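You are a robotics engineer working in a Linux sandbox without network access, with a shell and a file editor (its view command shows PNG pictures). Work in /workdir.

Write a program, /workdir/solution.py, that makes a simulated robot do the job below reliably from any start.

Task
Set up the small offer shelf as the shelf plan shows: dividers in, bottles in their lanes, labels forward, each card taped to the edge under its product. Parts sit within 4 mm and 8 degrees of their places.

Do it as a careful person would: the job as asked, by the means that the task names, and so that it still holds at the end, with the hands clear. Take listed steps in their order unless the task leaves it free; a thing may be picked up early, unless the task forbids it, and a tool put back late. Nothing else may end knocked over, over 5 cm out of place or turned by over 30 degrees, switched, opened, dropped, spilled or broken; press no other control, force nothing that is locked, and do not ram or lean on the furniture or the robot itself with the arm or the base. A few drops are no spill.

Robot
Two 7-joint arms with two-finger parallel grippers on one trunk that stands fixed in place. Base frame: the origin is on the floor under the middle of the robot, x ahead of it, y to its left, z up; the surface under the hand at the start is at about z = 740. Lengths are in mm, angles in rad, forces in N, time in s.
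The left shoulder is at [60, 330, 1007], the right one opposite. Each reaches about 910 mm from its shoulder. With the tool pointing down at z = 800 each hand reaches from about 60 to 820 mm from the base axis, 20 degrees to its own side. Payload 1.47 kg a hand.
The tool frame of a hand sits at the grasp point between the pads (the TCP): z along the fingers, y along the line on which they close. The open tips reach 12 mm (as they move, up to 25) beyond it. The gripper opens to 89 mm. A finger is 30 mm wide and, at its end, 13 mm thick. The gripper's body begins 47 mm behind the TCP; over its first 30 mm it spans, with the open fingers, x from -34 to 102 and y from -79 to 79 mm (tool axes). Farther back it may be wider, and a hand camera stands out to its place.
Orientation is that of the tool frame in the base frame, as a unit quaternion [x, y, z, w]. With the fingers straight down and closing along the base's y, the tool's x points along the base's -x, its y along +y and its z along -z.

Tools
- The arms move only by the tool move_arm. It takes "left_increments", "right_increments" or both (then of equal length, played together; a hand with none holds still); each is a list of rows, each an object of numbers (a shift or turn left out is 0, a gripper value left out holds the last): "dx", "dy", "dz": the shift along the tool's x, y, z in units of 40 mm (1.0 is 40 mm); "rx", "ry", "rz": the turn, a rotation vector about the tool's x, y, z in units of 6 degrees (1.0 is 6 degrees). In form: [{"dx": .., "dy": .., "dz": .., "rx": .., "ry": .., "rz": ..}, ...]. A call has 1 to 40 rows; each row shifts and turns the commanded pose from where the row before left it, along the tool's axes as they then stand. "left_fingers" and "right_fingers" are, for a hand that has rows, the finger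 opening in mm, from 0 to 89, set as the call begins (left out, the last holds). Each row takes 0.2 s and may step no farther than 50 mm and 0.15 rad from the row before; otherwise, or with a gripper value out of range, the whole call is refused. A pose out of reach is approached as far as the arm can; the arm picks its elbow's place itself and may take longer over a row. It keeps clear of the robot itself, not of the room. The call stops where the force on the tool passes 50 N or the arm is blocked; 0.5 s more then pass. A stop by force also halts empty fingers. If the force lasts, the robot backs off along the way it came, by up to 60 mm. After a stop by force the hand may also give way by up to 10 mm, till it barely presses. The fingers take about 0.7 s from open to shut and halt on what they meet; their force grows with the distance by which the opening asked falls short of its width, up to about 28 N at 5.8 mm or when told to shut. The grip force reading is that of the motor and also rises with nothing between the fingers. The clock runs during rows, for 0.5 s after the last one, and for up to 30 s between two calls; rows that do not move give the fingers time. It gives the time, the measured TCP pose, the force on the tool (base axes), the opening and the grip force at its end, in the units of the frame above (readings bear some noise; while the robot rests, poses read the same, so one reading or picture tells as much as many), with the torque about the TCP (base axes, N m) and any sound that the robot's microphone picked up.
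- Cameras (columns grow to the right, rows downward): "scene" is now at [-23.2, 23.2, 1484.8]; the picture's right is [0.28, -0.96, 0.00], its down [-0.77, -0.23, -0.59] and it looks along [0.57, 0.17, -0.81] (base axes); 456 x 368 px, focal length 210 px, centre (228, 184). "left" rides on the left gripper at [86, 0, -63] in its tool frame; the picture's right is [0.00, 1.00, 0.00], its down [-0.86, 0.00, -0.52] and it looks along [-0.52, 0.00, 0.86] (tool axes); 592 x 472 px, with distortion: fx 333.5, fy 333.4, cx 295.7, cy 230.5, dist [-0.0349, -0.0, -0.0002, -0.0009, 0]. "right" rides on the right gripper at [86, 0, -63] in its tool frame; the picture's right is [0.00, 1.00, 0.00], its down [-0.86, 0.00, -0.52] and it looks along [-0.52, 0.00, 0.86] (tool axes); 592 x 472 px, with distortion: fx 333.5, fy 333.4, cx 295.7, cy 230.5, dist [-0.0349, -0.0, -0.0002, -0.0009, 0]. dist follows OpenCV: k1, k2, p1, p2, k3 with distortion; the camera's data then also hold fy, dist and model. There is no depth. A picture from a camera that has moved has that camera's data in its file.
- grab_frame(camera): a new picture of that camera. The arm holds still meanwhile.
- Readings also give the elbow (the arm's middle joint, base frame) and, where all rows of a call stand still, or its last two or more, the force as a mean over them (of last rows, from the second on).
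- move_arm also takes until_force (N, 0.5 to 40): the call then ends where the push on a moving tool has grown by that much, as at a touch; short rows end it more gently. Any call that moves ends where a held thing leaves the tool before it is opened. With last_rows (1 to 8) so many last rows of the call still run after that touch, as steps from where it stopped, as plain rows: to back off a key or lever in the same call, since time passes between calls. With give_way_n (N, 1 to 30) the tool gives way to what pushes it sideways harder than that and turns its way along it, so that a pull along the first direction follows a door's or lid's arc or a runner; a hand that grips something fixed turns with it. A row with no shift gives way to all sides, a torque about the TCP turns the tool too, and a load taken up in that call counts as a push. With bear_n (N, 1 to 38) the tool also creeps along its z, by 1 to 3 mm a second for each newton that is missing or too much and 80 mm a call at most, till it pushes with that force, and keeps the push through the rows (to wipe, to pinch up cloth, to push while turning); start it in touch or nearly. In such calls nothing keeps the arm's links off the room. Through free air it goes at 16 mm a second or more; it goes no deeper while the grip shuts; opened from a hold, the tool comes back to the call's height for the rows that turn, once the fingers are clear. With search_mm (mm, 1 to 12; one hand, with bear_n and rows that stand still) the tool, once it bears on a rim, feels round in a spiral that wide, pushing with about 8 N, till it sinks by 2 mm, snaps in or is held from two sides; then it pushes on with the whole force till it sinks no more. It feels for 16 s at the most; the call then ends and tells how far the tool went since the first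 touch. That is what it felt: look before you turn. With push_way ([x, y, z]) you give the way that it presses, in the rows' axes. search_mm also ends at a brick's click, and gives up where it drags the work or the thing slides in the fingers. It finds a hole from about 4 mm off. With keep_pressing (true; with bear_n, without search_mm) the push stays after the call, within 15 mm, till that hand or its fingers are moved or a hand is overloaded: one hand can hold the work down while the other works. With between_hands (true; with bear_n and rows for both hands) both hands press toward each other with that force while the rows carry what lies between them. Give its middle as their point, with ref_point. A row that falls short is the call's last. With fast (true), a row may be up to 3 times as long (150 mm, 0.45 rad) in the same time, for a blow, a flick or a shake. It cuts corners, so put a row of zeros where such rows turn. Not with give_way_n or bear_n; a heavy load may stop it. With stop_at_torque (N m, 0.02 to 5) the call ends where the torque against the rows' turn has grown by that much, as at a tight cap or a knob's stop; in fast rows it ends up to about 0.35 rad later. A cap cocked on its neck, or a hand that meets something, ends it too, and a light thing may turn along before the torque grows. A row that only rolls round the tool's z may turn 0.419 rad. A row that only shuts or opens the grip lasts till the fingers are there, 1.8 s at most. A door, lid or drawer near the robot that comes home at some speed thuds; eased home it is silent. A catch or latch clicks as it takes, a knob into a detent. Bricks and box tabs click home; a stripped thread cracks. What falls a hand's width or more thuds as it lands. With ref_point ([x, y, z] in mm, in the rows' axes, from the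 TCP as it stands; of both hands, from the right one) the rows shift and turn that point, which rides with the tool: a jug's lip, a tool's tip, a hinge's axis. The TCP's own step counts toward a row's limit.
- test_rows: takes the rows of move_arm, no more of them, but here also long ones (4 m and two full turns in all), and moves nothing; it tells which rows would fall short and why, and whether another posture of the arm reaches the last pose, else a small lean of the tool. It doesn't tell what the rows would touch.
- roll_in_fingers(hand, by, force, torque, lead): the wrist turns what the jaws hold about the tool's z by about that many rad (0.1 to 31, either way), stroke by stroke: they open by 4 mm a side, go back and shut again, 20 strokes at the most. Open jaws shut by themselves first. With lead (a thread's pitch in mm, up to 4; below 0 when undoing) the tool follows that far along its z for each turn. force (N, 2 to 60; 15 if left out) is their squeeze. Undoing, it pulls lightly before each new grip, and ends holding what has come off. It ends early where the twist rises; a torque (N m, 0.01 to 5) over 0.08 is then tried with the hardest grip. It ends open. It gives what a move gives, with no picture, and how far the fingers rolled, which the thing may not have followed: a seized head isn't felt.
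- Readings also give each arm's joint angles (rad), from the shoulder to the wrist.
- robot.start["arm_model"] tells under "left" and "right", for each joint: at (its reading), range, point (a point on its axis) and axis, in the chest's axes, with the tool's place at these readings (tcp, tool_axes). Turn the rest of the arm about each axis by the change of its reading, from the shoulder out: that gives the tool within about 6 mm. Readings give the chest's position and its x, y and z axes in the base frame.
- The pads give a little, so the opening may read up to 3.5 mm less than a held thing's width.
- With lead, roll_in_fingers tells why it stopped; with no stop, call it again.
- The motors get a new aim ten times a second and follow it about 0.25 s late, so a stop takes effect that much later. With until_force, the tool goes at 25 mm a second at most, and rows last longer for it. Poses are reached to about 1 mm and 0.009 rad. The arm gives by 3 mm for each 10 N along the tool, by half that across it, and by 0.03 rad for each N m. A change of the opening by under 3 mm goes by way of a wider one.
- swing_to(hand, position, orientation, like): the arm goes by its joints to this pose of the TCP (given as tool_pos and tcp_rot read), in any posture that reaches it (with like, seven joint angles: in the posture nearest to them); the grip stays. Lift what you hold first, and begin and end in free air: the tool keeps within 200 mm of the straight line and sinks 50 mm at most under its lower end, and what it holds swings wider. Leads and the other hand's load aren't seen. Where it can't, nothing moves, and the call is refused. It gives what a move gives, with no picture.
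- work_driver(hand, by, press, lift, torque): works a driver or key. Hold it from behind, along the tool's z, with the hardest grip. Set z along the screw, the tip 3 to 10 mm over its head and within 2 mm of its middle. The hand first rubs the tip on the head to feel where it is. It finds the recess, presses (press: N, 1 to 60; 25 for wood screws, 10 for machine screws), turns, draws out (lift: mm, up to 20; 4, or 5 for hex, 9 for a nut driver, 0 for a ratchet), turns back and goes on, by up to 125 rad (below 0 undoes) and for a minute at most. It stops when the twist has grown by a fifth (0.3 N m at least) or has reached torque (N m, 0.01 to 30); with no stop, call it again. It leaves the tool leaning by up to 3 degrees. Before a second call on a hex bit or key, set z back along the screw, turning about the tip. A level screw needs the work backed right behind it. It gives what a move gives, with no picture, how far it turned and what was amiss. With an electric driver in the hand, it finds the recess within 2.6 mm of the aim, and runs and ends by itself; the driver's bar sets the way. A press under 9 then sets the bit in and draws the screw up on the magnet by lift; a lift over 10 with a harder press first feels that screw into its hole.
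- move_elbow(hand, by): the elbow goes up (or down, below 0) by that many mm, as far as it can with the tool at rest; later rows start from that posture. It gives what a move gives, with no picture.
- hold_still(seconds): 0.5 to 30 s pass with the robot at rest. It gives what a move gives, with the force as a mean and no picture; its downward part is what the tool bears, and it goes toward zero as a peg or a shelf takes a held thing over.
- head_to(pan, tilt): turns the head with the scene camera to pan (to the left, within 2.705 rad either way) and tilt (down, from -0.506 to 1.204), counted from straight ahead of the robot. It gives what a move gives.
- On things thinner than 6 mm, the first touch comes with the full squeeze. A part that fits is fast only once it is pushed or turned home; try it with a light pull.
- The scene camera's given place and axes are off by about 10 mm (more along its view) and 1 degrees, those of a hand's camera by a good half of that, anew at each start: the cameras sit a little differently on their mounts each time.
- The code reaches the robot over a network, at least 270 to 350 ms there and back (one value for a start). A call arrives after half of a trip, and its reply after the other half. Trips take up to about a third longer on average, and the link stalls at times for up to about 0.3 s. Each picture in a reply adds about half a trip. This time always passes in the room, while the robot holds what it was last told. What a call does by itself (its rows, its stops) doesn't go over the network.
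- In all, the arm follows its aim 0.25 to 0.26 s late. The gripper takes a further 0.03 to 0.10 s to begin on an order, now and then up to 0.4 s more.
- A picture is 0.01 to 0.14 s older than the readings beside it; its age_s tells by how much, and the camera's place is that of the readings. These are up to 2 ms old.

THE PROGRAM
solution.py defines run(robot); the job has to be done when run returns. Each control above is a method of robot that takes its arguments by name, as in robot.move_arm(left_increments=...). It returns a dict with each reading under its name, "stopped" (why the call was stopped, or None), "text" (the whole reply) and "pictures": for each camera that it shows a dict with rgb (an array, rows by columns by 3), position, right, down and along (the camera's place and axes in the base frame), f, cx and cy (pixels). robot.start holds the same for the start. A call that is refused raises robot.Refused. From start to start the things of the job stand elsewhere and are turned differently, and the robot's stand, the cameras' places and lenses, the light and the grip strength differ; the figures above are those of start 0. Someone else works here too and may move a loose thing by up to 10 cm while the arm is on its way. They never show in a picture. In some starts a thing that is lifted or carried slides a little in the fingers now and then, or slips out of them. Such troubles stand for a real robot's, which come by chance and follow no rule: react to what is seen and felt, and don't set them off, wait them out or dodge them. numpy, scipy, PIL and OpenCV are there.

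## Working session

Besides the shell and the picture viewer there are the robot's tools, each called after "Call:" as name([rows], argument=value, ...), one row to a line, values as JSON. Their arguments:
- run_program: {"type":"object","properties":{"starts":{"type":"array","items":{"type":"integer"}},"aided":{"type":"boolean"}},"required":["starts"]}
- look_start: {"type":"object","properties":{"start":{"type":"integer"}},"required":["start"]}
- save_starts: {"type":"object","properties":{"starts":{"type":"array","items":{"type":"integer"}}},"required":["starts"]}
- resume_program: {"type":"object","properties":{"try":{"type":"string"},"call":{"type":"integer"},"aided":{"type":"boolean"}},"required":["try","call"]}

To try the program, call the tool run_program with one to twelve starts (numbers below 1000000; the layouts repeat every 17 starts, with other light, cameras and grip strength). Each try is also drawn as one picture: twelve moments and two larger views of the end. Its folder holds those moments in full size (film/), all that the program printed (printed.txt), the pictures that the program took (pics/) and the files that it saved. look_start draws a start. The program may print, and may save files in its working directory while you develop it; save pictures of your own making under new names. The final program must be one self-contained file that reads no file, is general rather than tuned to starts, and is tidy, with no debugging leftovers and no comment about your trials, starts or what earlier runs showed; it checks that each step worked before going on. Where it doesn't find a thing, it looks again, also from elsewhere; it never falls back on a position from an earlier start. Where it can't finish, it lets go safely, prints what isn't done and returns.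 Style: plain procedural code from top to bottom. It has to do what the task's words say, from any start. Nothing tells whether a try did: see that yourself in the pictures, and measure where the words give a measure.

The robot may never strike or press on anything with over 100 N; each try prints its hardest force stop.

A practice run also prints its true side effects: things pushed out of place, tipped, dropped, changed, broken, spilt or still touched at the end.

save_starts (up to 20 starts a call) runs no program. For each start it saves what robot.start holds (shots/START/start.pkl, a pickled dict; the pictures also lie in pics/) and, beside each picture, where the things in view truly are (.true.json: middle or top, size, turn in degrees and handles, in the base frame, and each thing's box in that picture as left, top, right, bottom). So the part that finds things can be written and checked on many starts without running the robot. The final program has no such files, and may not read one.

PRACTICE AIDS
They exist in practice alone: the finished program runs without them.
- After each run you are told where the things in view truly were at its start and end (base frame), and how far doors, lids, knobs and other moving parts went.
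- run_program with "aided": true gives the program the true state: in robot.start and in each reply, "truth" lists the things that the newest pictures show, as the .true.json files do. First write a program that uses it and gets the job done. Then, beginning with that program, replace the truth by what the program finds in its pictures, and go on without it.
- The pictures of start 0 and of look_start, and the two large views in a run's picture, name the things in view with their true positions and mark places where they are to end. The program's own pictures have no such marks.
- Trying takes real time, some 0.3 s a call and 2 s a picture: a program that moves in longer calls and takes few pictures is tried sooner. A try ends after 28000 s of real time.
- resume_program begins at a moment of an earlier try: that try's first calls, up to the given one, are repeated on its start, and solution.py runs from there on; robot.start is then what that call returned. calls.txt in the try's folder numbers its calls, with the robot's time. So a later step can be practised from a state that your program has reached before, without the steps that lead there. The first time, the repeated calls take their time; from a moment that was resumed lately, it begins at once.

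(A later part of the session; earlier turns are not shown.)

```bash
cd /workdir; cat src/g_fit.py src/g_hunt.py
```

```text
# ---------------------------------------------------------------- what the things look like

# Heights on a bottle's shoulder and cap, with the half depth and the half width there.
FOOT = ((0, 15.2, 24.0), (4, 18.3, 27.0))
SHOULDERS = {
    "floor wash": ((98, 18.3, 27.2), (105, 17.6, 26.5), (112, 16.4, 24.5), (124.5, 13.7, 14.9)),
    "surface cleaner": ((105, 18.3, 27.2), (112, 18, 26.6), (117, 17.1, 24.6), (121, 15.5, 21.4), (124.5, 13.3, 14.8)),
    "bath cleaner": ((105, 18.3, 27.2), (112, 18.1, 26.9), (117, 17.5, 25.7), (121, 16.8, 22.7), (124.5, 14.2, 15.4)),
    "toilet gel": ((85, 18.3, 27.2), (97, 17.7, 26), (105, 16.7, 24.4), (112, 15.2, 21), (124.5, 13.7, 13.8)),
}
CAP = ((131.1, 13.5, 13.5), (152, 13.5, 13.5), (153, 12.6, 12.6))
SQUARENESS = 3.6
# The half width, the foot and the top of the front label (side -1) and of the back label.
LABELS = {-1: (21, 15.8, 86), 1: (19.1, 18.5, 82.9)}


@functools.cache
def rings(levels):
    """Points round a bottle at each level; its section goes from round at the neck to nearly square."""
    angles, points = np.linspace(0, 2 * np.pi, 40, endpoint=False), []
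    for z, depth, width in levels:
        power = 2 / np.interp(width, (13.5, 27), (2, SQUARENESS))
        x, y = (np.sign(part) * np.abs(part) ** power for part in (np.cos(angles), np.sin(angles)))
        points.append(np.column_stack([depth * x, width * y, np.full(len(x), z)]))
    return np.vstack(points)


def on_label(side, ys, zs):
    y, z = grid(ys, zs).T
    return np.column_stack([side * 19.1 * (1 - np.abs(y / 27) ** SQUARENESS) ** (1 / SQUARENESS), y, z])


def divider_face(x):
    arc = np.exp(1j * np.linspace(0, np.pi / 2, 6)) * 13 + (42.5 - 13j)
    return np.array([(x, side * spot.real, spot.imag) for side in (-1, 1) for spot in (*arc, 55.5 - 55j)])


def silhouette(view, pose, points):
    """The outline of the convex hull of the points, and its corners in the picture."""
    pixels = project(view, apply(pose, points)).astype(np.float32)
    loop = cv2.convexHull(pixels, returnPoints=False)[:, 0]
    loop = np.append(loop, loop[0])
    length = np.append(0, np.cumsum(np.linalg.norm(np.diff(pixels[loop], axis=0), axis=1)))
    at = np.arange(0, length[-1] - 0.2, max(4, length[-1] / 120))
    spots, ahead = (np.column_stack([np.interp(at + k, length, axis) for axis in points[loop].T]) for k in (0, 0.2))
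    ways = [way / np.linalg.norm(way, axis=1, keepdims=True) for way in (ahead - spots, spots - points.mean(0))]
    return np.column_stack([spots, *ways, np.full(len(at), ANY)]), pixels[loop]


def outlines(thing, view, pose, finely=True):
    """The thing's edges that show in the view, each with the colour inside it; a divider's faint ones only finely."""
    eye = apply(inverse(pose), view.eye)
    side = 1 if eye[0] > 0 else -1
    if thing.kind == "divider":
        near, far = divider_face(2.5 * side), divider_face(-2.5 * side)
        parts = [(silhouette(view, pose, np.vstack([near, far]))[0], "white patch")]
        return parts + [(silhouette(view, pose, near)[0], None)] if finely and abs(eye[0]) > 20 else parts
    if thing.kind == "card":
        if eye[0] > -0.2 * np.linalg.norm(eye):
            return [(silhouette(view, pose, grid((-0.4, 0.4), (-45, 45), (-64, 0)))[0], None)]
        bands = (("header", 0, -15.4), (thing.product + " card", -15.4, -32), ("yellow", -32, -64))
        parts = [(stroke((-0.4, y, top - 2), (-0.4, y, foot + 2), (0, y, 0), ANY, 2.5), colour)
                 for colour, top, foot in bands for y in (-45, 45)]
        return parts + [(stroke((-0.4, -42, z), (-0.4, 42, z), (0, 0, up), ANY, 4), colour) for colour, z, up in (
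            ("header", 0, 1), ("header", -15.4, -1), ("yellow", -32, 1), ("yellow", -64, -1))]
    cap, corners = silhouette(view, pose, rings(CAP))
    body = silhouette(view, pose, rings(FOOT + SHOULDERS[thing.product]))[0]
    uncovered = [cv2.pointPolygonTest(corners, tuple(pixel), True) < -2 for pixel in project(view, apply(pose, body[:, :3]))]
    parts = [(cap, thing.product + " cap"), (body[uncovered], thing.product)]
    half, low, high = LABELS[side]
    for ys, zs, along, inward in (((-half, half), np.arange(low + 3, high, 6), (0, 0, 1), (0, -1, 0)),
                                  (np.linspace(3 - half, half - 3, 8), (low, high), (0, 1, 0), (0, 0, -1))):
        spots = on_label(side, ys, zs)
        normals = spots * (1, 0.35, 0)
        facing = ((eye - spots) * normals).sum(1) / np.linalg.norm(eye - spots, axis=1) / np.linalg.norm(normals, axis=1)
        rows = np.column_stack([spots, np.tile(along, (len(spots), 1)), np.sign(spots - (0, 0, 50)) * inward, np.full(len(spots), ANY)])
        parts.append((rows[facing > 0.2], thing.product))
    return parts


# ---------------------------------------------------------------- fitting a thing to pictures

# How far a pose may stray from a guess: along x, y and z in mm, and about them in rad.
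STANDING = {"bottle": np.array([30, 30, 0.4, 0.003, 0.003, 1.0]), "divider": np.array([30, 30, 0.4, 0.003, 0.012, 1.0]),
            "card": np.array([30, 30, 0.4, 0.003, 0.04, 1.0])}
LOOSE = np.array([30, 30, 30, 0.5, 0.5, 0.5])
# How many pixels from the outline an edge is looked for, round by round.
REACHES = (10, 6, 4, 3, 2, 2)


def stand_under(thing, pose):
    """The part of its rack or holder that a plate must stand in, to be upright just above the table."""
    if thing.kind == "bottle" or tilt_of(pose) > 0.12 or not TABLE_Z + 60 < pose[2, 3] < TABLE_Z + 74:
        return []
    parts = ((25, 50, 8), (8.5, 41, 22)) if thing.kind == "divider" else ((15, 56, 16),)
    foot = upright(*pose[:2, 3], TABLE_Z, yaw_of(pose))
    return [box(foot, (-depth, -width, 0), (depth, width, height)) for depth, width, height in parts]


def edges_of(thing, view, pose, reach, room):
    """The edges of the thing that are found in the view, and how many could have been."""
    found, expected = [], 0
    for outline, colour in outlines(thing, view, pose, finely=reach <= 3):
        outline = visible(view, pose, outline, room) if len(outline) else outline
        if len(outline):
            found.append(find_edges(view, pose, outline, reach, colour))
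            expected += len(outline)
    return [np.vstack(part) for part in zip(*found)] or [np.zeros((0, width)) for width in (3, 2, 2)], expected


def refine(thing, views, guess, slack, frame=None, reaches=REACHES):
    """Moves the guess, in the frame or its own, until the thing's edges lie on those in the views.

    Gives the pose, the share of all edges that agree with it, and for each view how many do and how many could.
    """
    frame = guess if frame is None else frame
    to_frame = inverse(frame) @ guess
    rooms = [as_room(scenery(thing) + view.hand + stand_under(thing, guess)) for view in views]

    def placed(values):
        return frame @ shift(*values[:3] * slack[:3]) @ turn(*values[3:] * slack[3:]) @ to_frame

    def residuals(values):
        pose = placed(values)
        return [misses(view, pose, edges) for view, (edges, _) in zip(views, found)]

    values = np.zeros(6)
    for reach in reaches:
        found = [edges_of(thing, view, placed(values), reach, room) for view, room in zip(views, rooms)]
        miss, step = np.concatenate(residuals(values)), np.zeros(6)
        slopes = np.column_stack([(np.concatenate(residuals(values + probe)) - miss) * 1e3 for probe in np.eye(6) / 1e3])
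        for scale in np.array([1, 0.7, 0.5, 0.4]) * max(reach / 2, 1.5):
            weighted = slopes.T / (1 + ((miss + slopes @ step) / scale) ** 2) / max(reach, 4)
            step = np.linalg.solve(weighted @ slopes + np.eye(6), -weighted @ miss - values)
        values = values + step
    agree = np.array([np.sum(np.abs(miss) < 1) for miss in residuals(values)])
    expected = np.array([count for _, count in found])
    return SimpleNamespace(pose=placed(values), share=agree.sum() / (expected.sum() + 10), agree=agree, expected=expected)


def best_fit(thing, views, guesses, slack, frame=None, lead=0.0, reaches=REACHES):
    """The best of the fits from the guesses; the first of them has the lead."""
    fits = [refine(thing, views, guess, slack, frame, reaches) for guess in guesses]
    return max(fits, key=lambda fit: fit.share + lead * (fit is fits[0]))



# ---------------------------------------------------------------- finding things

MIDDLE = {"bottle": (0, 0, 76), "divider": (0, 0, -27.5), "card": (0, 0, -32)}
# The heights of a thing's frame above the table, and above the deck, at which it can stand.
LEVELS = {"bottle": ((0,), (0,)), "divider": ((63, 55), (43, 55)), "card": ((70,), (70,))}


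def middle_of(thing):
    return apply(thing.pose, MIDDLE[thing.kind])


def over_deck(points):
    x, y, _ = apply(inverse(world.shelf), points).T
    return (x > 0) & (x < DECK_DEPTH) & (np.abs(y) < DECK_HALF)


def over_table(point, margin):
    """Whether the point lies within the margin of the part of the table on which things have been seen."""
    return cv2.pointPolygonTest(world.table, tuple(point[:2]), True) > -margin


def ground_under(points):
    return np.where(over_deck(points), world.shelf[2, 3], TABLE_Z)


def stands(pose):
    return tilt_of(pose) < 0.12


def slack_of(thing, pose):
    return STANDING[thing.kind] if stands(pose) else LOOSE


def pattern_of(thing, standing):
    """The colours on a thing and round it; a search begins from the middle of the first row."""
    if thing.kind == "bottle":
        return [(thing.product, 0.3, grid((0,), (-19, 0, 19), (92, 104)), 0),
                (thing.product, 0.3, grid((0,), (-24, 24), (8, 35, 62)), 0),
                (thing.product + " cap", 0.4, grid((-6, 6), (-6, 6), (138, 149)), 0)]
    if thing.kind == "card":
        ys = np.linspace(-42, 42, 7)
        return [("header", 0.3, grid((0,), ys, (-3, -12.5)), -1), (thing.product + " card", 0.45, grid((0,), ys, (-18, -29)), -1),
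                ("yellow", 0.25, np.vstack([grid((0,), ys, (-33.7,)), grid((0,), (-43.5, 0, 43.5), (-39, -45))]), -1)]
    if standing:
        return [("white line", 1.0, grid((0,), range(-48, 49, 8), (-1,)), 0),
                ("white line", -0.5, np.vstack([grid((0,), (-70, -62, 62, 70), (-1,)), grid((-9, 9), (-30, 0, 30), (2,))]), 0)]
    return [("white patch", 1.0, grid((0,), (-50, -25, 0, 25, 50), (-6, -27.5, -49)), 0),
            ("white patch", -0.8, np.vstack([grid((0,), (-64, 64), (-8, -27, -47)), grid((0,), (-40, 0, 40), (9, -64))]), 0)]


def look_alikes(thing, pose, standing):
    """The pose, and those that the thing's colours do not tell from it."""
    if thing.kind == "bottle":
        return [pose @ turn(0, 0, spin) for spin in (0, 0.8, 1.6, -0.8)]
    if standing or thing.kind == "card":
        return [pose @ shift(x, y, 0) for x, y in ((0, 0), (3.5, 0), (-3.5, 0), (0, 6), (0, -6))]
    return [pose, pose @ shift(0, 0, -55) @ turn(np.pi, 0, 0)]


def set_level(thing, pose):
    """The pose set exactly upright at a height where the thing stands, if it is nearly so; else None."""
    point = pose[:3, 3]
    for level in ground_under(point) + np.array(LEVELS[thing.kind][int(over_deck(point))]):
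        if stands(pose) and abs(point[2] - level) < 3.5:
            return upright(*point[:2], level, yaw_of(pose))
    return None


def product_on(card, pose, views):
    """The product whose colour the band of a card at that pose shows; None if the views do not tell."""
    views = [unexplained(view, screens(view, card), []) for view in views]
    band = grid((0,), range(-42, 43, 3), (-20, -23.5, -27))
    shown = [likeness(views, [(product + " card", 1, band, -1)], pose[None])[0] for product in PRODUCTS]
    return PRODUCTS[np.argmax(shown)] if max(shown) > 0.2 else None


def is_other_card(thing, views):
    return thing.kind == "card" and product_on(thing, thing.pose, views) not in (thing.product, None)


def hunt(thing, views, standing):
    """Searches the views for the thing, standing as things do at the start or lying anyhow. Gives a fit or None."""
    pattern, thin = pattern_of(thing, standing), standing and thing.kind != "bottle"
    spots = apply(world.shelf, grid(range(-330, 480, 4 if thin else 8), range(-760, 560, 4 if thin else 8), (0,)))
    spots[:, 2] = ground_under(spots)
    core, yaws = pattern[0][2].mean(0), [turn(0, 0, yaw) for yaw in np.radians(range(0, 360, 10 if thin else 20))]
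    if standing:
        spots[:, 2] += core[2] + np.where(over_deck(spots), *(levels[0] for levels in LEVELS[thing.kind][::-1]))
        attitudes, spread = np.array(yaws), np.array([2.5, 6, 0, 0, 0, 0.06] if thin else [4, 4, 0, 0, 0, 0.5])
    else:
        spots = np.vstack([spots + (0, 0, height) for height in ((20, 45, 70) if thing.kind == "bottle" else (3, 22, 42, 62))])
        spots = np.vstack([spots, apply(world.shelf, grid((-1,), range(-230, 231, 5), (-10, 0, 10)))])
        tilts = [turn(0, tilt, 0) for tilt in (1.57, 1.9, 1.15, 0.7, 0.3, 0)] + [turn(0, 1.57, 0) @ turn(0, 0, 0.5), turn(1.57, 0, 0)]
        attitudes, spread = np.array([yaw @ tilt for yaw in yaws for tilt in tilts]), np.array([5, 5, 5, 0.12, 0.12, 0.12])
    views = [unexplained(view, screens(view, thing), loose_boxes(thing)) for view in views]
    evidence = likeness(views, [(pattern[0][0], 1, [(0, 0, 0)], 0)], placed_at(spots, [np.eye(4)]))
    spots = spots[np.argsort(-evidence * np.random.default_rng(0).uniform(0.6, 1, len(spots)))[:200]]
    fits = []
    for likely, pose in best_poses(views, pattern, placed_at(spots, attitudes @ shift(*-core)), spread, 4):
        if likely > 0.2 and (not fits or likely > 0.6 * fits[0].likely):
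            seeing = [view for view in views if sample(view.clear, project(view, apply(pose, core))) > 0]
            seeing = sorted(seeing, key=lambda view: np.linalg.norm(view.eye - pose[:3, 3]))[:5] or views
            for guess in look_alikes(thing, pose, standing):
                fit = refine(thing, seeing, guess, slack_of(thing, pose) if standing else LOOSE)
                fit.likely, fit.views = likeness(views, pattern, fit.pose[None])[0], seeing
                fits.append(fit)
    fits = [fit for fit in fits if thing.kind != "card" or product_on(thing, fit.pose, fit.views) == thing.product]
    fit = max(fits, key=lambda each: each.share + each.likely, default=None)
    world.dbg = fit
    least = {"bottle": (0.45, 0.22), "divider": (0.55, 0.4), "card": (0.6, 0.22)}[thing.kind]
    return fit if fit and fit.share > least[0] and fit.likely > least[1] else None


def locate(thing, views, anyhow):
    """Sets the thing's pose from the views, if they show it."""
    fits = [hunt(thing, views, standing) for standing in (True, False)[:1 + anyhow]]
    fit = max(filter(None, fits), key=lambda each: each.share, default=None)
    if fit is None:
        return
    level = set_level(thing, fit.pose)
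    thing.pose = fit.pose if level is None else refine(thing, fit.views, level, slack_of(thing, level)).pose
    thing.views, thing.faced = [] if thing.kind == "divider" and level is not None else fit.views[:2], False
    world.stands += stand_under(thing, thing.pose)
    world.table = cv2.convexHull(np.vstack([world.table[:, 0], middle_of(thing)[:2]]).astype(np.float32))


def confirm(thing, views, slack=None):
    """Corrects the thing's pose by new views of it; raises where the last of them does not show it there."""
    guesses = [thing.pose]
    if slack is None:
        guesses += ([thing.pose @ turn(0, 0, spin) for spin in (0.25, -0.25, 0.7, -0.7)] if thing.kind == "bottle"
                    else [thing.pose @ shift(x, 0, 0) for x in (3.5, -3.5, 7, -7)])
    for used, least in ((thing.views + views, 0.5), (views, 0.72)):
        fit = best_fit(thing, used, guesses, slack_of(thing, thing.pose) if slack is None else slack, lead=0.02)
        note("confirm", thing, fit)
        if fit.agree[-1] >= least * fit.expected[-1]:
            thing.pose, thing.views = fit.pose, used[-2:]
            return
    raise RuntimeError(f"the {name_of(thing)} is not where it was")


def label_way(thing, pose, view):
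    """1 if the coloured label is on the front of a bottle at that pose, -1 if it is on its back, 0 if the view does not tell.

    The front label has bold, coloured dots where the back label is an even grey.
    """
    eye = apply(inverse(pose), view.eye) - (0, 0, 60)
    side = 1 if eye[0] > 0 else -1
    spots = apply(pose, on_label(side, range(-13, 14), range(37, 73)))
    pixels = project(view, spots)
    shown = (sample(view.clear, pixels) > 0.99) & in_sight(view.eye, spots, screens(view, thing))
    if abs(eye[0]) < 0.35 * np.linalg.norm(eye) or shown.mean() < 0.97:
        return 0
    patch = cv2.GaussianBlur(sample(view.rgb, pixels).reshape(27, 36, 3) + 4, (0, 0), 1.3)
    contrast = np.median(np.abs(np.log(patch / np.median(patch, 1, keepdims=True))).mean((1, 2)))
    tints = (patch / patch.mean(2, keepdims=True))[:, 14:31].reshape(-1, 3)
    gaudy = np.ptp(tints, axis=1).mean() + 3 * np.linalg.norm(tints.std(0))
    if contrast > 0.075 and gaudy > 0.35:
        return -side
    return side if contrast < 0.07 and gaudy < 0.35 else 0


def read_label(thing, view):
    """Turns the bottle's frame so that its front is the side with the coloured label, if the view tells which that is."""
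    way = label_way(thing, thing.pose, view)
    thing.faced = thing.faced or way != 0
    if way < 0:
        thing.pose = thing.pose @ turn(0, 0, np.pi)


def hands_by_nearness(point):
    """Both hands, first the one that is nearer to the point or already at work."""
    return sorted(HANDS, key=lambda hand: np.linalg.norm(world.arm[hand].shoulder - point) + 80 * is_parked(hand))


def view_face(thing, pose, away, shunned=()):
    """A view of a thing's face by either hand, or None."""
    for hand in hands_by_nearness(pose[:3, 3]):
        park(OTHER[hand])
        view = look_at_face(hand, thing, pose, away, shunned)
        if view is not None:
            return view
    return None


def study(thing):
    """Looks closely at a thing's face before it is moved: is it the right card, which way does a bottle's label point?"""
    seen = []
    while len(seen) < 4:
        view = view_face(thing, thing.pose, 260.0 if thing.kind == "bottle" else 220.0, seen)
        if view is None:
            return
        seen.append(view)
        confirm(thing, [view])
        if thing.kind == "bottle":
            read_label(thing, view)
        elif is_other_card(thing, [view]):
            raise RuntimeError(f"the {name_of(thing)} is not where it was")
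        if thing.faced or thing.kind != "bottle":
            return


def look_round(x, y, eyes):
    """Views of a spot of the table, given in the shelf's frame, from eyes given relative to it."""
    views, target = [], on_shelf(x, y, -50)
    hand = hands_by_nearness(target)[0]
    park(OTHER[hand])
    for eye in eyes:
        views.append(look(hand, on_shelf(x + eye[0], y + eye[1], eye[2]), target))
    return [view for view in views if view is not None]


def review(views, slack=None):
    """Checks each thing that shows well in the views; forgets the places of those that are not there, and gives them."""
    gone = []
    for thing in [thing for thing in world.things if thing.pose is not None]:
        leans = (0, 0.15, -0.15) if thing.kind == "divider" and stands(thing.pose) else (0,)
        guesses = [thing.pose @ shift(0, 0, -55) @ turn(0, lean, 0) @ shift(0, 0, 55) for lean in leans]
        fit = best_fit(thing, views, guesses, slack_of(thing, thing.pose) if slack is None else slack[thing.kind], lead=0.08, reaches=(5, 3, 2, 2))
        note("review", thing, fit)
        if fit.expected.sum() > 100 and (fit.share < 0.3 or is_other_card(thing, views)):
            lose(thing, middle_of(thing))
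            gone.append(thing)
        elif fit.expected.sum() > 100 and fit.share > 0.5 and slack is not None:
            thing.pose = fit.pose
    return gone


def lose(thing, near):
    thing.pose, thing.near, thing.views, thing.faced = None, near, [], False


def lost_things():
    return [thing for thing in world.things if thing.pose is None and thing.searches < 3]


def unseen_space():
    """The space in which the things whose places are unknown may stand."""
    height = 160 if any(thing.kind == "bottle" for thing in lost_things()) else 75
    return [box(np.eye(4), (180, -900, 0), (1200, 900, TABLE_Z + height)),
            box(world.shelf, (0, -DECK_HALF, 0), (DECK_DEPTH, DECK_HALF, height))]


def look_for_cards(spots):
    """Views from the front of cards that may stand on the table at these spots of the shelf's frame."""
    card = next(thing for thing in world.things if thing.kind == "card")
    views = [view_face(card, world.shelf @ shift(x, y, 70 - DECK_HEIGHT), 260.0) for x, y in spots]
    return [view for view in views if view is not None]


def search(things):
    """Looks for things whose places are unknown: first where they were last, then all over the table."""
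    near = apply(inverse(world.shelf), things[0].near)[:2]
    spots = sorted([(-90, 300), (220, 300), (-130, 0), (210, 0), (-90, -330), (200, -330), (50, -620)],
                   key=lambda spot: np.linalg.norm(near - spot))
    views = []
    try:
        for x, y in [near] + spots:
            things = [thing for thing in things if thing.pose is None]
            if not things:
                break
            world.unseen = unseen_space()
            new = look_round(x, y, apply(turn(0, 0, things[0].searches), ((-170, 0, 230), (30, 110, 300), (30, -110, 300))))
            if x < 0 and any(thing.kind == "card" for thing in things):
                new += look_for_cards([(x, y - 60), (x, y + 60)])
            if new:
                things += review(new)
                views = (views + new)[-9:]
                for thing in things:
                    locate(thing, views, anyhow=True)
    finally:
        world.unseen = []
        for thing in things:
            thing.searches += thing.pose is None


def survey_shelf():
    """Finds the shelf, the cameras' errors and the plan; gives the views that it took."""
    world.unseen = [box(np.eye(4), (180, -900, 0), (1200, 900, 910)), box(np.eye(4), (630, -500, 0), (1200, 500, 1100))]
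    for pan, offset in ((0.0, 0), (0.3, 30), (-0.3, -30)):
        for hand in HANDS:
            park(hand)
        world.shelf = None
        world.reading = world.robot.head_to(pan=pan, tilt=0.92)
        world.shelf = spot_shelf(photograph("scene"), shift(520, 0, TABLE_Z + DECK_HEIGHT), (270, 24))
        if world.shelf is None:
            continue
        world.unseen[1] = box(world.shelf @ shift(230, 0, 0) @ turn(0, PLAN_LEAN, 0), (-3, -400, -34), (60, 400, 270))
        views = []
        for hand, side in SIDE.items():
            park(OTHER[hand])
            for eye, target, roll in (((50, 80, 340), (70, 60, 0), 0), ((50, 130, 230), (75, 110, 0), -side * 1.7),
                                      ((50, 130, 230), (75, 110, 0), side * 1.7), ((-70, 90, 300), (210, 20, 30), None)):
                view = look(hand, on_shelf(eye[0] + offset, side * eye[1], eye[2]), on_shelf(target[0], side * target[1], target[2]), roll)
                if view is not None and not views:
                    closer = spot_shelf(view, world.shelf, (75, 4))
                    world.shelf = world.shelf if closer is None else closer
                views += [view] * (view is not None)
        if len(views) > 5 and calibrate(views):
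            views = [mounted(view, world.mount[view.camera]) for view in views]
            if read_plan(views):
                return views
    raise RuntimeError("the shelf or its plan is not found")


def survey_things(views):
    """Looks over the table round the shelf for the things that the job needs."""
    world.unseen = world.unseen[:1]
    rack = look_round(50, -350, ((-90, 0, 270), (70, 20, 290)))
    views += rack + look_round(-40, 330, ((-80, -60, 330), (50, 60, 330))) + look_round(220, 330, ((-50, 0, 340),))
    bottles, dividers, cards = ([thing for thing in world.things if thing.kind == kind] for kind in ("bottle", "divider", "card"))
    for thing in bottles:
        locate(thing, views, anyhow=False)
    for thing in dividers:
        locate(thing, rack + views[4:8], anyhow=False)
    search(bottles)
    world.unseen = unseen_space()[:1]
    views += look_for_cards((-110, y) for y in (170, 0, -170))
    for thing in cards:
        locate(thing, views[-3:], anyhow=False)
    world.unseen = []
```

```bash
cd /workdir; cat src/h_plan.py
```

```text
# ---------------------------------------------------------------- choosing a hand and a grasp

LIFT = {"bottle": 28.0, "divider": 45.0, "card": 28.0}
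BOTTLE_DEPTHS = (121.0, 77.0)


def slot_place(index):
    return world.shelf @ upright(SLOT_X, PITCH * (2 - index), 43.0, np.pi / 2)


def bottle_place(lane, x):
    return world.shelf @ shift(x, PITCH * (1.5 - lane), 0)


def card_place(lane):
    return world.shelf @ shift(-0.8, PITCH * (1.5 - lane), 6.8)


def grasp_at(pads, width, cost, play=24.0, felt=8.0, skew=0.0):
    """A grasp from the pose of the pads' middle, whose z points back along the fingers.

    The fingers open by play beyond the width; the last felt mm of their tips find their room by touch.
    They come to a card turned by skew about its top edge, and set it square to themselves as they shut.
    """
    return SimpleNamespace(pose=pads @ shift(0, 0, 13) @ DOWN, width=width, cost=cost, play=play, felt=felt, skew=skew)


def face_grasps(offsets=(0,), leans=range(-40, 41, 10)):
    """Grasps on a divider's faces over its top edge."""
    return [grasp_at(shift(0, y, 12 * abs(lean) - 23) @ turn(0, 0, spin) @ turn(0, lean, 0), 5, abs(lean) / 2 + abs(y) / 100)
            for y in offsets for spin in (np.pi / 2, -np.pi / 2) for lean in np.radians(leans)]


def grasps(thing, many):
    """The usual ways to grip a thing, or many more for one that is hemmed in."""
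    if thing.kind == "card":
        return [grasp_at(shift(0, y, 6.8) @ turn(0, 0, spin), 0.9, (23 - play) / 20 + abs(y) / 30 - 4 * skew, play, skew=skew)
                for y in ((0, -15, 15, -24, 24, -32, 32) if many else (0,)) for play in (23.0, 11.0)
                for skew in (0, -0.08, -0.16, -0.25, -0.35)[:5 if many else 3] for spin in (np.pi / 2, -np.pi / 2)]
    if thing.kind == "divider":
        return face_grasps((0, -20, 20, -38, 38) if many else (0,))
    options = [grasp_at(shift(0, 0, 143 + 4 * abs(lean)) @ turn(0, 0, spin) @ turn(0, lean, 0) @ shift(x, 0, 0), 27,
                        abs(lean) / 2 + 0.15 * abs(np.sin(spin)) + abs(x) / 10, felt=3.0)
               for x in ((0, -6, 6) if many and stands(thing.pose) else (0,)) for spin in np.radians(range(0, 360, 15))
               for lean in np.radians((0, -10, -20, -30, -40, -48, 10, 20, 30))]
    if not stands(thing.pose):
        options += [grasp_at(shift(0, 0, z) @ turn(0, 0, spin) @ turn(0, lean, 0) @ shift(0, 0, 2 + 8.5 * abs(np.cos(lean))), width,
                             0.3 + abs(z - 75) / 40 + (20 - play) / 20, play, felt=3.0)
                    for z in ((80, 55, 30, 100) if many else (80,)) for play in ((20.0, 11.0) if many else (20.0,))
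                    for spin, width in ((0, 54), (np.pi, 54), (np.pi / 2, 36.6), (-np.pi / 2, 36.6))
                    for lean in np.radians((-35, -45, -55, -70, -90, -110, 35, 45, 55, 70, 90, 110))]
    return options


def odd_grasps(many):
    """Grasps on a fallen divider that do not serve to set it into a slot: across its edges, or from an end or its foot."""
    across = [grasp_at(shift(0, y, -27.5) @ turn(0, face * np.pi / 2, 0) @ turn(0, 0, spin) @ turn(0, lean, 0)
                       @ shift(0, 0, 7.5 + 12 * abs(lean)), 55, (38 - abs(y)) / 20 + (16 - play) / 10 + 4 * abs(lean), play, felt=9.0)
              for y in ((-38, 38, -20, 20, 0) if many else (-38, 38)) for play in ((16.0, 9.0) if many else (16.0,))
              for lean in ((0, -0.25, 0.25) if many else (0,)) for face in (-1, 1) for spin in (np.pi / 2, -np.pi / 2)]
    return across + [grasp_at(shift(0, end * 40, -30) @ turn(-end * angle, 0, 0) @ turn(0, 0, spin), 5, 0.3)
                     for end in (-1, 1) for angle in np.radians((75, 100, 125, 145, 180)) for spin in (np.pi / 2, -np.pi / 2)]


def entry(thing, place, room):
    """Where a carried thing waits, and is looked at, before it goes straight into its place."""
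    if thing.kind != "bottle":
        return place @ shift(-12, 0, 85) if thing.kind == "card" else shift(0, 0, 58) @ place
    before = shift(*world.shelf[:3, :3] @ (30 - apply(inverse(world.shelf), place[:3, 3])[0], 0, 55)) @ place
    free = gaps(carried(thing_balls(thing), [before]), room).min() > 5
    return before if free and over_deck(place[:3, 3]) else shift(0, 0, 28) @ place


def way_out(thing, place):
    """The level shift that takes a thing from under or against the shelf before it is lifted; a rack's slots are open-ended."""
    middle = apply(place, MIDDLE[thing.kind])
    if over_deck(middle) and middle[2] > world.shelf[2, 3]:
        return np.zeros(3)
    axes = [place[:3, 1]] if thing.kind == "divider" and stands(place) else world.shelf[:3, :2].T
    ways = (side * length * axis for length in (0, 5, 10, 15, 22, 32, 45, 70, 100) for axis in axes for side in (-1, 1))
    balls, shelf = thing_balls(thing, place), as_room([box(world.shelf, (0, -POST_HALF, -200), (151, POST_HALF, 200))])
    return next((way for way in ways if gaps(balls + (*way, 0), shelf).min() > 7), np.zeros(3))


def lift_off(thing, place):
    """The move that takes a thing clear of what it stands on or in."""
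    return shift(*way_out(thing, place) + (0, 0, LIFT[thing.kind]))


def reach_for(hand, thing, place, grasp):
    """The tool's pose on a thing; a standing divider has play enough for a slight lean toward the shoulder."""
    pose = place @ turn(0, grasp.skew, 0) @ grasp.pose
    leaned = within_reach(hand, pose, (0, 0, 30), (0, 1, 2, 3, 4), 640) if thing.kind == "divider" and stands(place) else None
    return pose if leaned is None else leaned


def effort(hand, thing, place, grasp, room, taking):
    """How hard it is to take or leave a thing there with that grasp; infinite where it cannot be done."""
    pose = reach_for(hand, thing, place, grasp) if taking else place @ grasp.pose
    if pose[2, 2] > -0.3 or stretch(hand, pose) > 644:
        return np.inf
    moved = lift_off(thing, place) @ pose if taking else entry(thing, place, room) @ grasp.pose
    poses = [pose, pose @ shift(0, 0, -35), moved]
    longest = max(stretch(hand, each) for each in poses)
    balls = hand_balls(grasp.width + (grasp.play if taking else 12))
    balls[:, 2] = np.minimum(balls[:, 2], 18 - grasp.felt)
    gap = gaps(carried(balls, poses), room).min()
    joints = easy_joints(hand, pose) if gap > 3 and longest < 644 else None
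    if joints is None or gaps(link_balls(hand, joints), room).min() < 20:
        return np.inf
    snags = sum(distance(pose, snag) < 10 and angle_between(pose, snag) < 0.25 for snag in world.snags)
    return max(longest - 610, 0) / 50 + max(12 - gap, 0) / 15 + max(abs(joints[6]) - 2, 0) + 0.2 * abs(joints[4]) + 2 * snags


def costs_at(thing, place, options, taking):
    """What each of the options, a hand with a grasp, costs at the place; infinite where it does not work."""
    room = obstacles(thing)
    return np.array([effort(hand, thing, place, grasp, room, taking) + grasp.cost for hand, grasp in options])


def stopovers(thing, near):
    """Free places where a thing can be set down to be taken anew."""
    yaws = [turn(0, 0, yaw) for yaw in np.radians(range(0, 360, 30))]
    if thing.kind == "card":
        places = [card_place(world.lanes.index(thing.product)) @ shift(0, 0, 4)]
    elif thing.kind == "divider":
        spots = [slot_place(index) for index in (2, 1, 3, 0, 4)] + [slot_place(index) @ shift(0, 0, 12) for index in (1.5, 2.5, 0.5, 3.5)]
        places = [spot @ yaw for spot in spots for yaw in yaws[::6]]
    else:
        spots = grid(range(-150, 151, 50), range(-150, 151, 50), (TABLE_Z,)) + (*near[:2], 0)
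        spots = [spot for spot in spots if over_table(spot, -10)]
        spots = [shift(*spot) for spot in sorted(spots, key=lambda spot: np.linalg.norm(spot - near))]
        places = [spot @ yaw for spot in [bottle_place(lane, 45) for lane in (1, 2, 0, 3)] + spots[:12] for yaw in yaws]
        if not stands(thing.pose):
            height = 18.3 if abs(thing.pose[2, 0]) > 0.7 else 27.0
            lying = upright(0, 0, height, 0) @ turn(0, np.pi / 2, 0) @ turn(0, 0, (height > 20) * np.pi / 2) @ shift(0, 0, -76)
            places += [spot @ yaw @ lying @ over for spot in spots for yaw in yaws for over in yaws[::6]]
    room, balls = obstacles(thing), thing_balls(thing)
    return [place for place in places if gaps(carried(balls, [shift(0, 0, 25) @ place]), room).min() > 12 * (thing.kind != "card")]


def plan_move(thing, goal, many=False):
    """The next legs toward the goal, best first, as (cost, hand, grasp, place): straight there or to a stopover."""
    options = list(itertools.product(HANDS, grasps(thing, many)))
    taking = costs_at(thing, thing.pose, options, True)
    legs = []
    for end in [goal, goal @ turn(0, 0, np.pi)][:1 + (thing.kind == "divider")]:
        leaving = costs_at(thing, end, options, False)
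        legs += [(cost, *option, end) for cost, option in zip(taking + leaving, options) if cost < np.inf]
    first, second = ([i for i in np.argsort(costs)[:40] if costs[i] < np.inf] for costs in (taking, leaving))
    if thing.kind != "card" and first and second and min([leg[0] for leg in legs], default=9) > 2:
        for place in stopovers(thing, middle_of(thing)):
            down = taking[first] + costs_at(thing, place, [options[i] for i in first], False)
            if down.min() < np.inf and stands(place):
                up = (leaving[second] + costs_at(thing, place, [options[i] for i in second], True)).min()
                wobbly = thing.kind == "divider" and place[2, 3] > goal[2, 3] + 5
                legs += [(1.5 + 4 * wobbly + down.min() + up, *options[first[down.argmin()]], place)] * int(up < np.inf)
            elif down.min() < np.inf and not any(stands(leg[3]) for leg in legs):
                leaned = [option for option in options if option[1].width > 30 and option[1].pose[2, 2] < -0.4]
                up = costs_at(thing, place, leaned, True).min()
                legs += [(6 + down.min() + up, *options[first[down.argmin()]], place)] * int(up < np.inf)
            if len(legs) > 40:
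                break
    if thing.kind == "divider" and not stands(thing.pose):
        inserting = {options[i][0] for i in second}
        options = list(itertools.product(HANDS, odd_grasps(many)))
        costs = costs_at(thing, thing.pose, options, True) + [4 + 3 * (OTHER[hand] not in inserting) for hand, _ in options]
        legs += [(cost, *option, None) for cost, option in zip(costs, options) if cost < np.inf]
    return sorted(legs, key=lambda leg: leg[0])


def fall_hazard(bottle):
    """A measure of what the bottle's fall from given points would do: by its height, and by what it would fall on or behind."""
    others = np.array([middle_of(thing) for thing in world.things
                       if thing is not bottle and thing.pose is not None and thing.kind != "divider"]).reshape(-1, 3)
    to_shelf = inverse(world.shelf)

    def hazard(points):
        x, y, z = apply(to_shelf, points).T
        height = z + DECK_HEIGHT * ((x < 20) | (x > 135) | (np.abs(y) > 225) | (z < 0))
        nearness = np.clip(1.6 - np.linalg.norm(points[:, None, :2] - others[:, :2], axis=2) / 80, 0, 1)
        below = np.clip((points[:, None, 2] - others[:, 2]) / 80 + 0.3, 0, 1)
        return 1 + np.maximum(height - 30, 0) / 30 * (1 + ((x > 135) & (np.abs(y) < 270))) + 10 * (nearness * below).sum(1)

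    return hazard


def low_way(hand, bottle, grasp, start, goal, joints, balls, room):
    """Poses that carry a bottle low over the table, round the other things, and up only beside the deck; or None."""
    arm, foot, hazard = other_arm(hand), inverse(grasp.pose)[:3, 3], fall_hazard(bottle)
    steps = grid(range(-405, 406, 15), range(-405, 406, 15), (0,))
    steps = steps[np.argsort(np.linalg.norm(steps, axis=1))]
    poses, spots, end = placed_at(steps, [start]), apply(start, foot) + steps, apply(goal, foot)
    gap = np.concatenate([gaps(carried(balls, part), room, arm).min(1) for part in np.array_split(poses, 20)])
    free = gap >= np.minimum(14, 0.8 * gap[0] + 0.1 * np.maximum(np.linalg.norm(steps, axis=1) - 60, 0))
    free &= [stretch(hand, pose) < max(635, stretch(hand, start) + 1) for pose in poses]
    free &= [over_table(spot, 15) for spot in spots]
    free[0] = True
    poses, spots, tree = poses[free], spots[free], KDTree(steps[free])
    lengths, before = dijkstra(tree.sparse_distance_matrix(tree, 22.0), indices=0, return_predecessors=True)
    raised = np.column_stack([spots[:, :2], np.full(len(spots), end[2])])
    aboard = apply(world.shelf, np.clip(apply(inverse(world.shelf), raised), (25, -220, 0), (75, 220, 200)))
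    costs = lengths + sum(np.linalg.norm(last - first, axis=1) * np.mean([hazard(part) for part in np.linspace(first, last, 8)], 0)
                          for first, last in itertools.pairwise([spots, raised, aboard, np.broadcast_to(end, spots.shape)]))
    ranked = [index for index in np.argsort(costs)[:240] if costs[index] < np.inf]
    for index in dict.fromkeys([*ranked[:32:8], 0, *ranked[60::60]]):
        way = [index]
        while before[way[0]] > 0:
            way.insert(0, before[way[0]])
        track = follow(hand, poses[way], joints)
        if track and (index == 0 or gaps(np.array([link_balls(hand, q) for q in track]), room, arm).min() > 15):
            onward = route(hand, poses[index], goal, track[-1], balls, room, 20.0, hazard, foot)
            if onward is not None:
                return list(poses[way]) + onward
    return None


def carry_way(hand, thing, grasp, start, joints, place):
    """Poses that take the thing in that grasp from the start to its place's entry, or None."""
    room, foot = obstacles(thing), inverse(grasp.pose)[:3, 3]
    balls = np.vstack([hand_balls(grasp.width), thing_balls(thing, inverse(grasp.pose))])
    goal = entry(thing, place, room) @ grasp.pose
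    if thing.kind == "bottle" and over_deck(place[:3, 3]) and apply(start, foot)[2] < world.shelf[2, 3]:
        return low_way(hand, thing, grasp, start, goal, joints, balls, room)
    return route(hand, start, goal, joints, balls, room, 20.0)


def can_carry(hand, thing, grasp, place):
    """Whether there is a free way from taking the thing to its place's entry."""
    start = lift_off(thing, thing.pose) @ reach_for(hand, thing, thing.pose, grasp)
    joints = easy_joints(hand, start)
    return joints is not None and carry_way(hand, thing, grasp, start, joints, place) is not None


def laid_flat(thing, spot):
    """The pose of a fallen thing if it lay flat, with its middle over the spot."""
    axis = int(thing.kind == "bottle" and abs(thing.pose[2, 1]) > abs(thing.pose[2, 0]))
    up = thing.pose[:3, axis] * np.copysign(1, thing.pose[2, axis])
    pose = turn(*Rotation.align_vectors([(0, 0, 1)], [up])[0].as_rotvec()) @ thing.pose
    height = ground_under(spot) + boxes_of(thing, pose)[0][1][axis]
    return shift(*(*spot[:2], height) - apply(pose, MIDDLE[thing.kind])) @ pose


def slides(thing):
    """Level shifts along which a fallen thing is free to slide, first those after which it is easiest to grip."""
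    room, middle, found = obstacles(thing), middle_of(thing), []
    options = list(itertools.product(HANDS, odd_grasps(False) if thing.kind == "divider" else grasps(thing, False)))
    balls = thing_balls(thing, shift(0, 0, 2.5) @ thing.pose)
    for length, angle in itertools.product((30, 55, 85, 120), np.radians(range(0, 360, 15))):
        way = length * np.array([np.cos(angle), np.sin(angle), 0])
        buried = (gaps(carried(balls, placed_at(np.linspace(0, way, length // 4), [np.eye(4)])), room) <= 0).sum(1)
        flat = laid_flat(thing, middle + way)
        if (buried.max() == buried[0] and over_table(middle + way, 45) and over_deck(middle + way) == (middle[2] > world.shelf[2, 3])
                and gaps(thing_balls(thing, shift(0, 0, 6) @ flat), room).min() > 2):
            headroom = gaps(np.append(apply(flat, MIDDLE[thing.kind]) + (0, 0, 90), 0), room)
            found.append((min(costs_at(thing, flat, options, True).min(), 5) - headroom / 40 + length / 100, way))
    return [way for _, way in sorted(found, key=lambda each: each[0])]


def drags(thing):
    """Ways to slide a fallen thing under the shut fingertips, best first: the hand, its pose at the touch, and the shift."""
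    room, middle, tips = obstacles(thing), middle_of(thing), hand_balls(0)
    tips[:, 2] = np.minimum(tips[:, 2], 12)
    spots = grid((0,), (0, -22, 22, -40, 40), (-27.5, -14, -41)) if thing.kind == "divider" else grid((0,), (0,), (60, 35, 90))
    spots = apply(thing.pose, spots) + (0, 0, laid_flat(thing, middle)[2] @ (*MIDDLE[thing.kind], 1) - ground_under(middle))
    leans = [np.zeros(3)] + [size * np.array([np.cos(way), np.sin(way), 0]) for size in (0.35, 0.7) for way in np.arange(8) * np.pi / 4]
    tools = [(np.linalg.norm(lean), turn(*lean) @ turn(0, 0, spin) @ DOWN @ shift(0, 0, -25 - 14 * np.linalg.norm(lean)))
             for lean in leans for spin in np.radians(range(0, 360, 30))]
    touches = [(lean, spot - middle, shift(*spot) @ tool) for spot in spots for lean, tool in tools]
    touches = [each for each in touches if gaps(carried(tips, [each[2], each[2] @ shift(0, 0, -35)]), room).min() > 3
               and all(distance(each[2], snag) > 10 or angle_between(each[2], snag) > 0.25 for snag in world.snags)]
    for way in slides(thing)[:24]:
        sunk = laid_flat(thing, middle + way)[2] @ (*MIDDLE[thing.kind], 1) - middle[2]
        moves = placed_at(np.vstack([np.linspace(0, way, 6), way + (0, 0, sunk)]), [np.eye(4)])
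        for _, _, pose in sorted(touches, key=lambda each: 2 * each[0] + np.linalg.norm(each[1]) / 30 - each[1] @ unit(way) / 40):
            if gaps(carried(tips, moves @ pose), room).min() > 3:
                hand = next((hand for hand in hands_by_nearness(middle)
                             if all(easy_joints(hand, each) is not None for each in moves[[0, -1]] @ pose)), None)
                if hand is not None:
                    yield hand, pose, way
                    break


def meetings(hand, goal):
    """Poses in the air at which the other hand can take a held divider by its top edge, each with that grasp."""
    thing, held, other, room = world.load[hand], world.grasp[hand], OTHER[hand], obstacles()
    ends = [(goal, 0), (goal @ turn(0, 0, np.pi), 0)] + [(place, 3) for place in stopovers(thing, goal[:3, 3])]
    holding, ranked = carried(hand_balls(held.width + 12), [held.pose])[0], []
    for grasp in face_grasps((0, -16, 16, -30, 30, -39, 39), (0, -20, 20, -35, 35)):
        taking = carried(hand_balls(grasp.width + grasp.play), [grasp.pose, grasp.pose @ shift(0, 0, -30)]).reshape(-1, 4)
        apart = (np.linalg.norm(taking[:, None, :3] - holding[:, :3], axis=2) - taking[:, None, 3] - holding[:, 3]).min()
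        if apart > 5 and held.pose[:3, 2] @ grasp.pose[:3, 2] > -0.4:
            onward = min(effort(other, thing, end, grasp, room, False) + extra for end, extra in ends)
            ranked += [(grasp.cost + onward + max(14 - apart, 0) / 15, grasp)] * int(onward < np.inf)
    for _, grasp in sorted(ranked, key=lambda each: each[0]):
        down, found = unit(held.pose[:3, 2] + grasp.pose[:3, 2]), []
        level = turn(*Rotation.align_vectors([(0, 0, -1)], [down])[0].as_rotvec()) @ shift(0, 0, 27.5)
        for spot, yaw in itertools.product(grid((340, 420), (-120, 0, 120), (960, 1060)), np.radians(range(0, 360, 20))):
            place = upright(*spot, yaw) @ level
            tools = place @ held.pose, place @ grasp.pose
            if SIDE[hand] * (tools[1] - tools[0])[1, 2] > 0.7 * np.linalg.norm((tools[1] - tools[0])[:3, 2]):
                joints = [easy_joints(*pair) for pair in zip((hand, other), tools)]
                if all(each is not None for each in joints) and gaps(carried(hand_balls(40), tools), room).min() > 40:
                    found.append((sum(abs(q[4]) / 3 + max(abs(q[6]) - 2, 0) for q in joints) + spot[2] / 500, place))
        for _, place in sorted(found, key=lambda each: each[0])[:3]:
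            yield place, grasp
```

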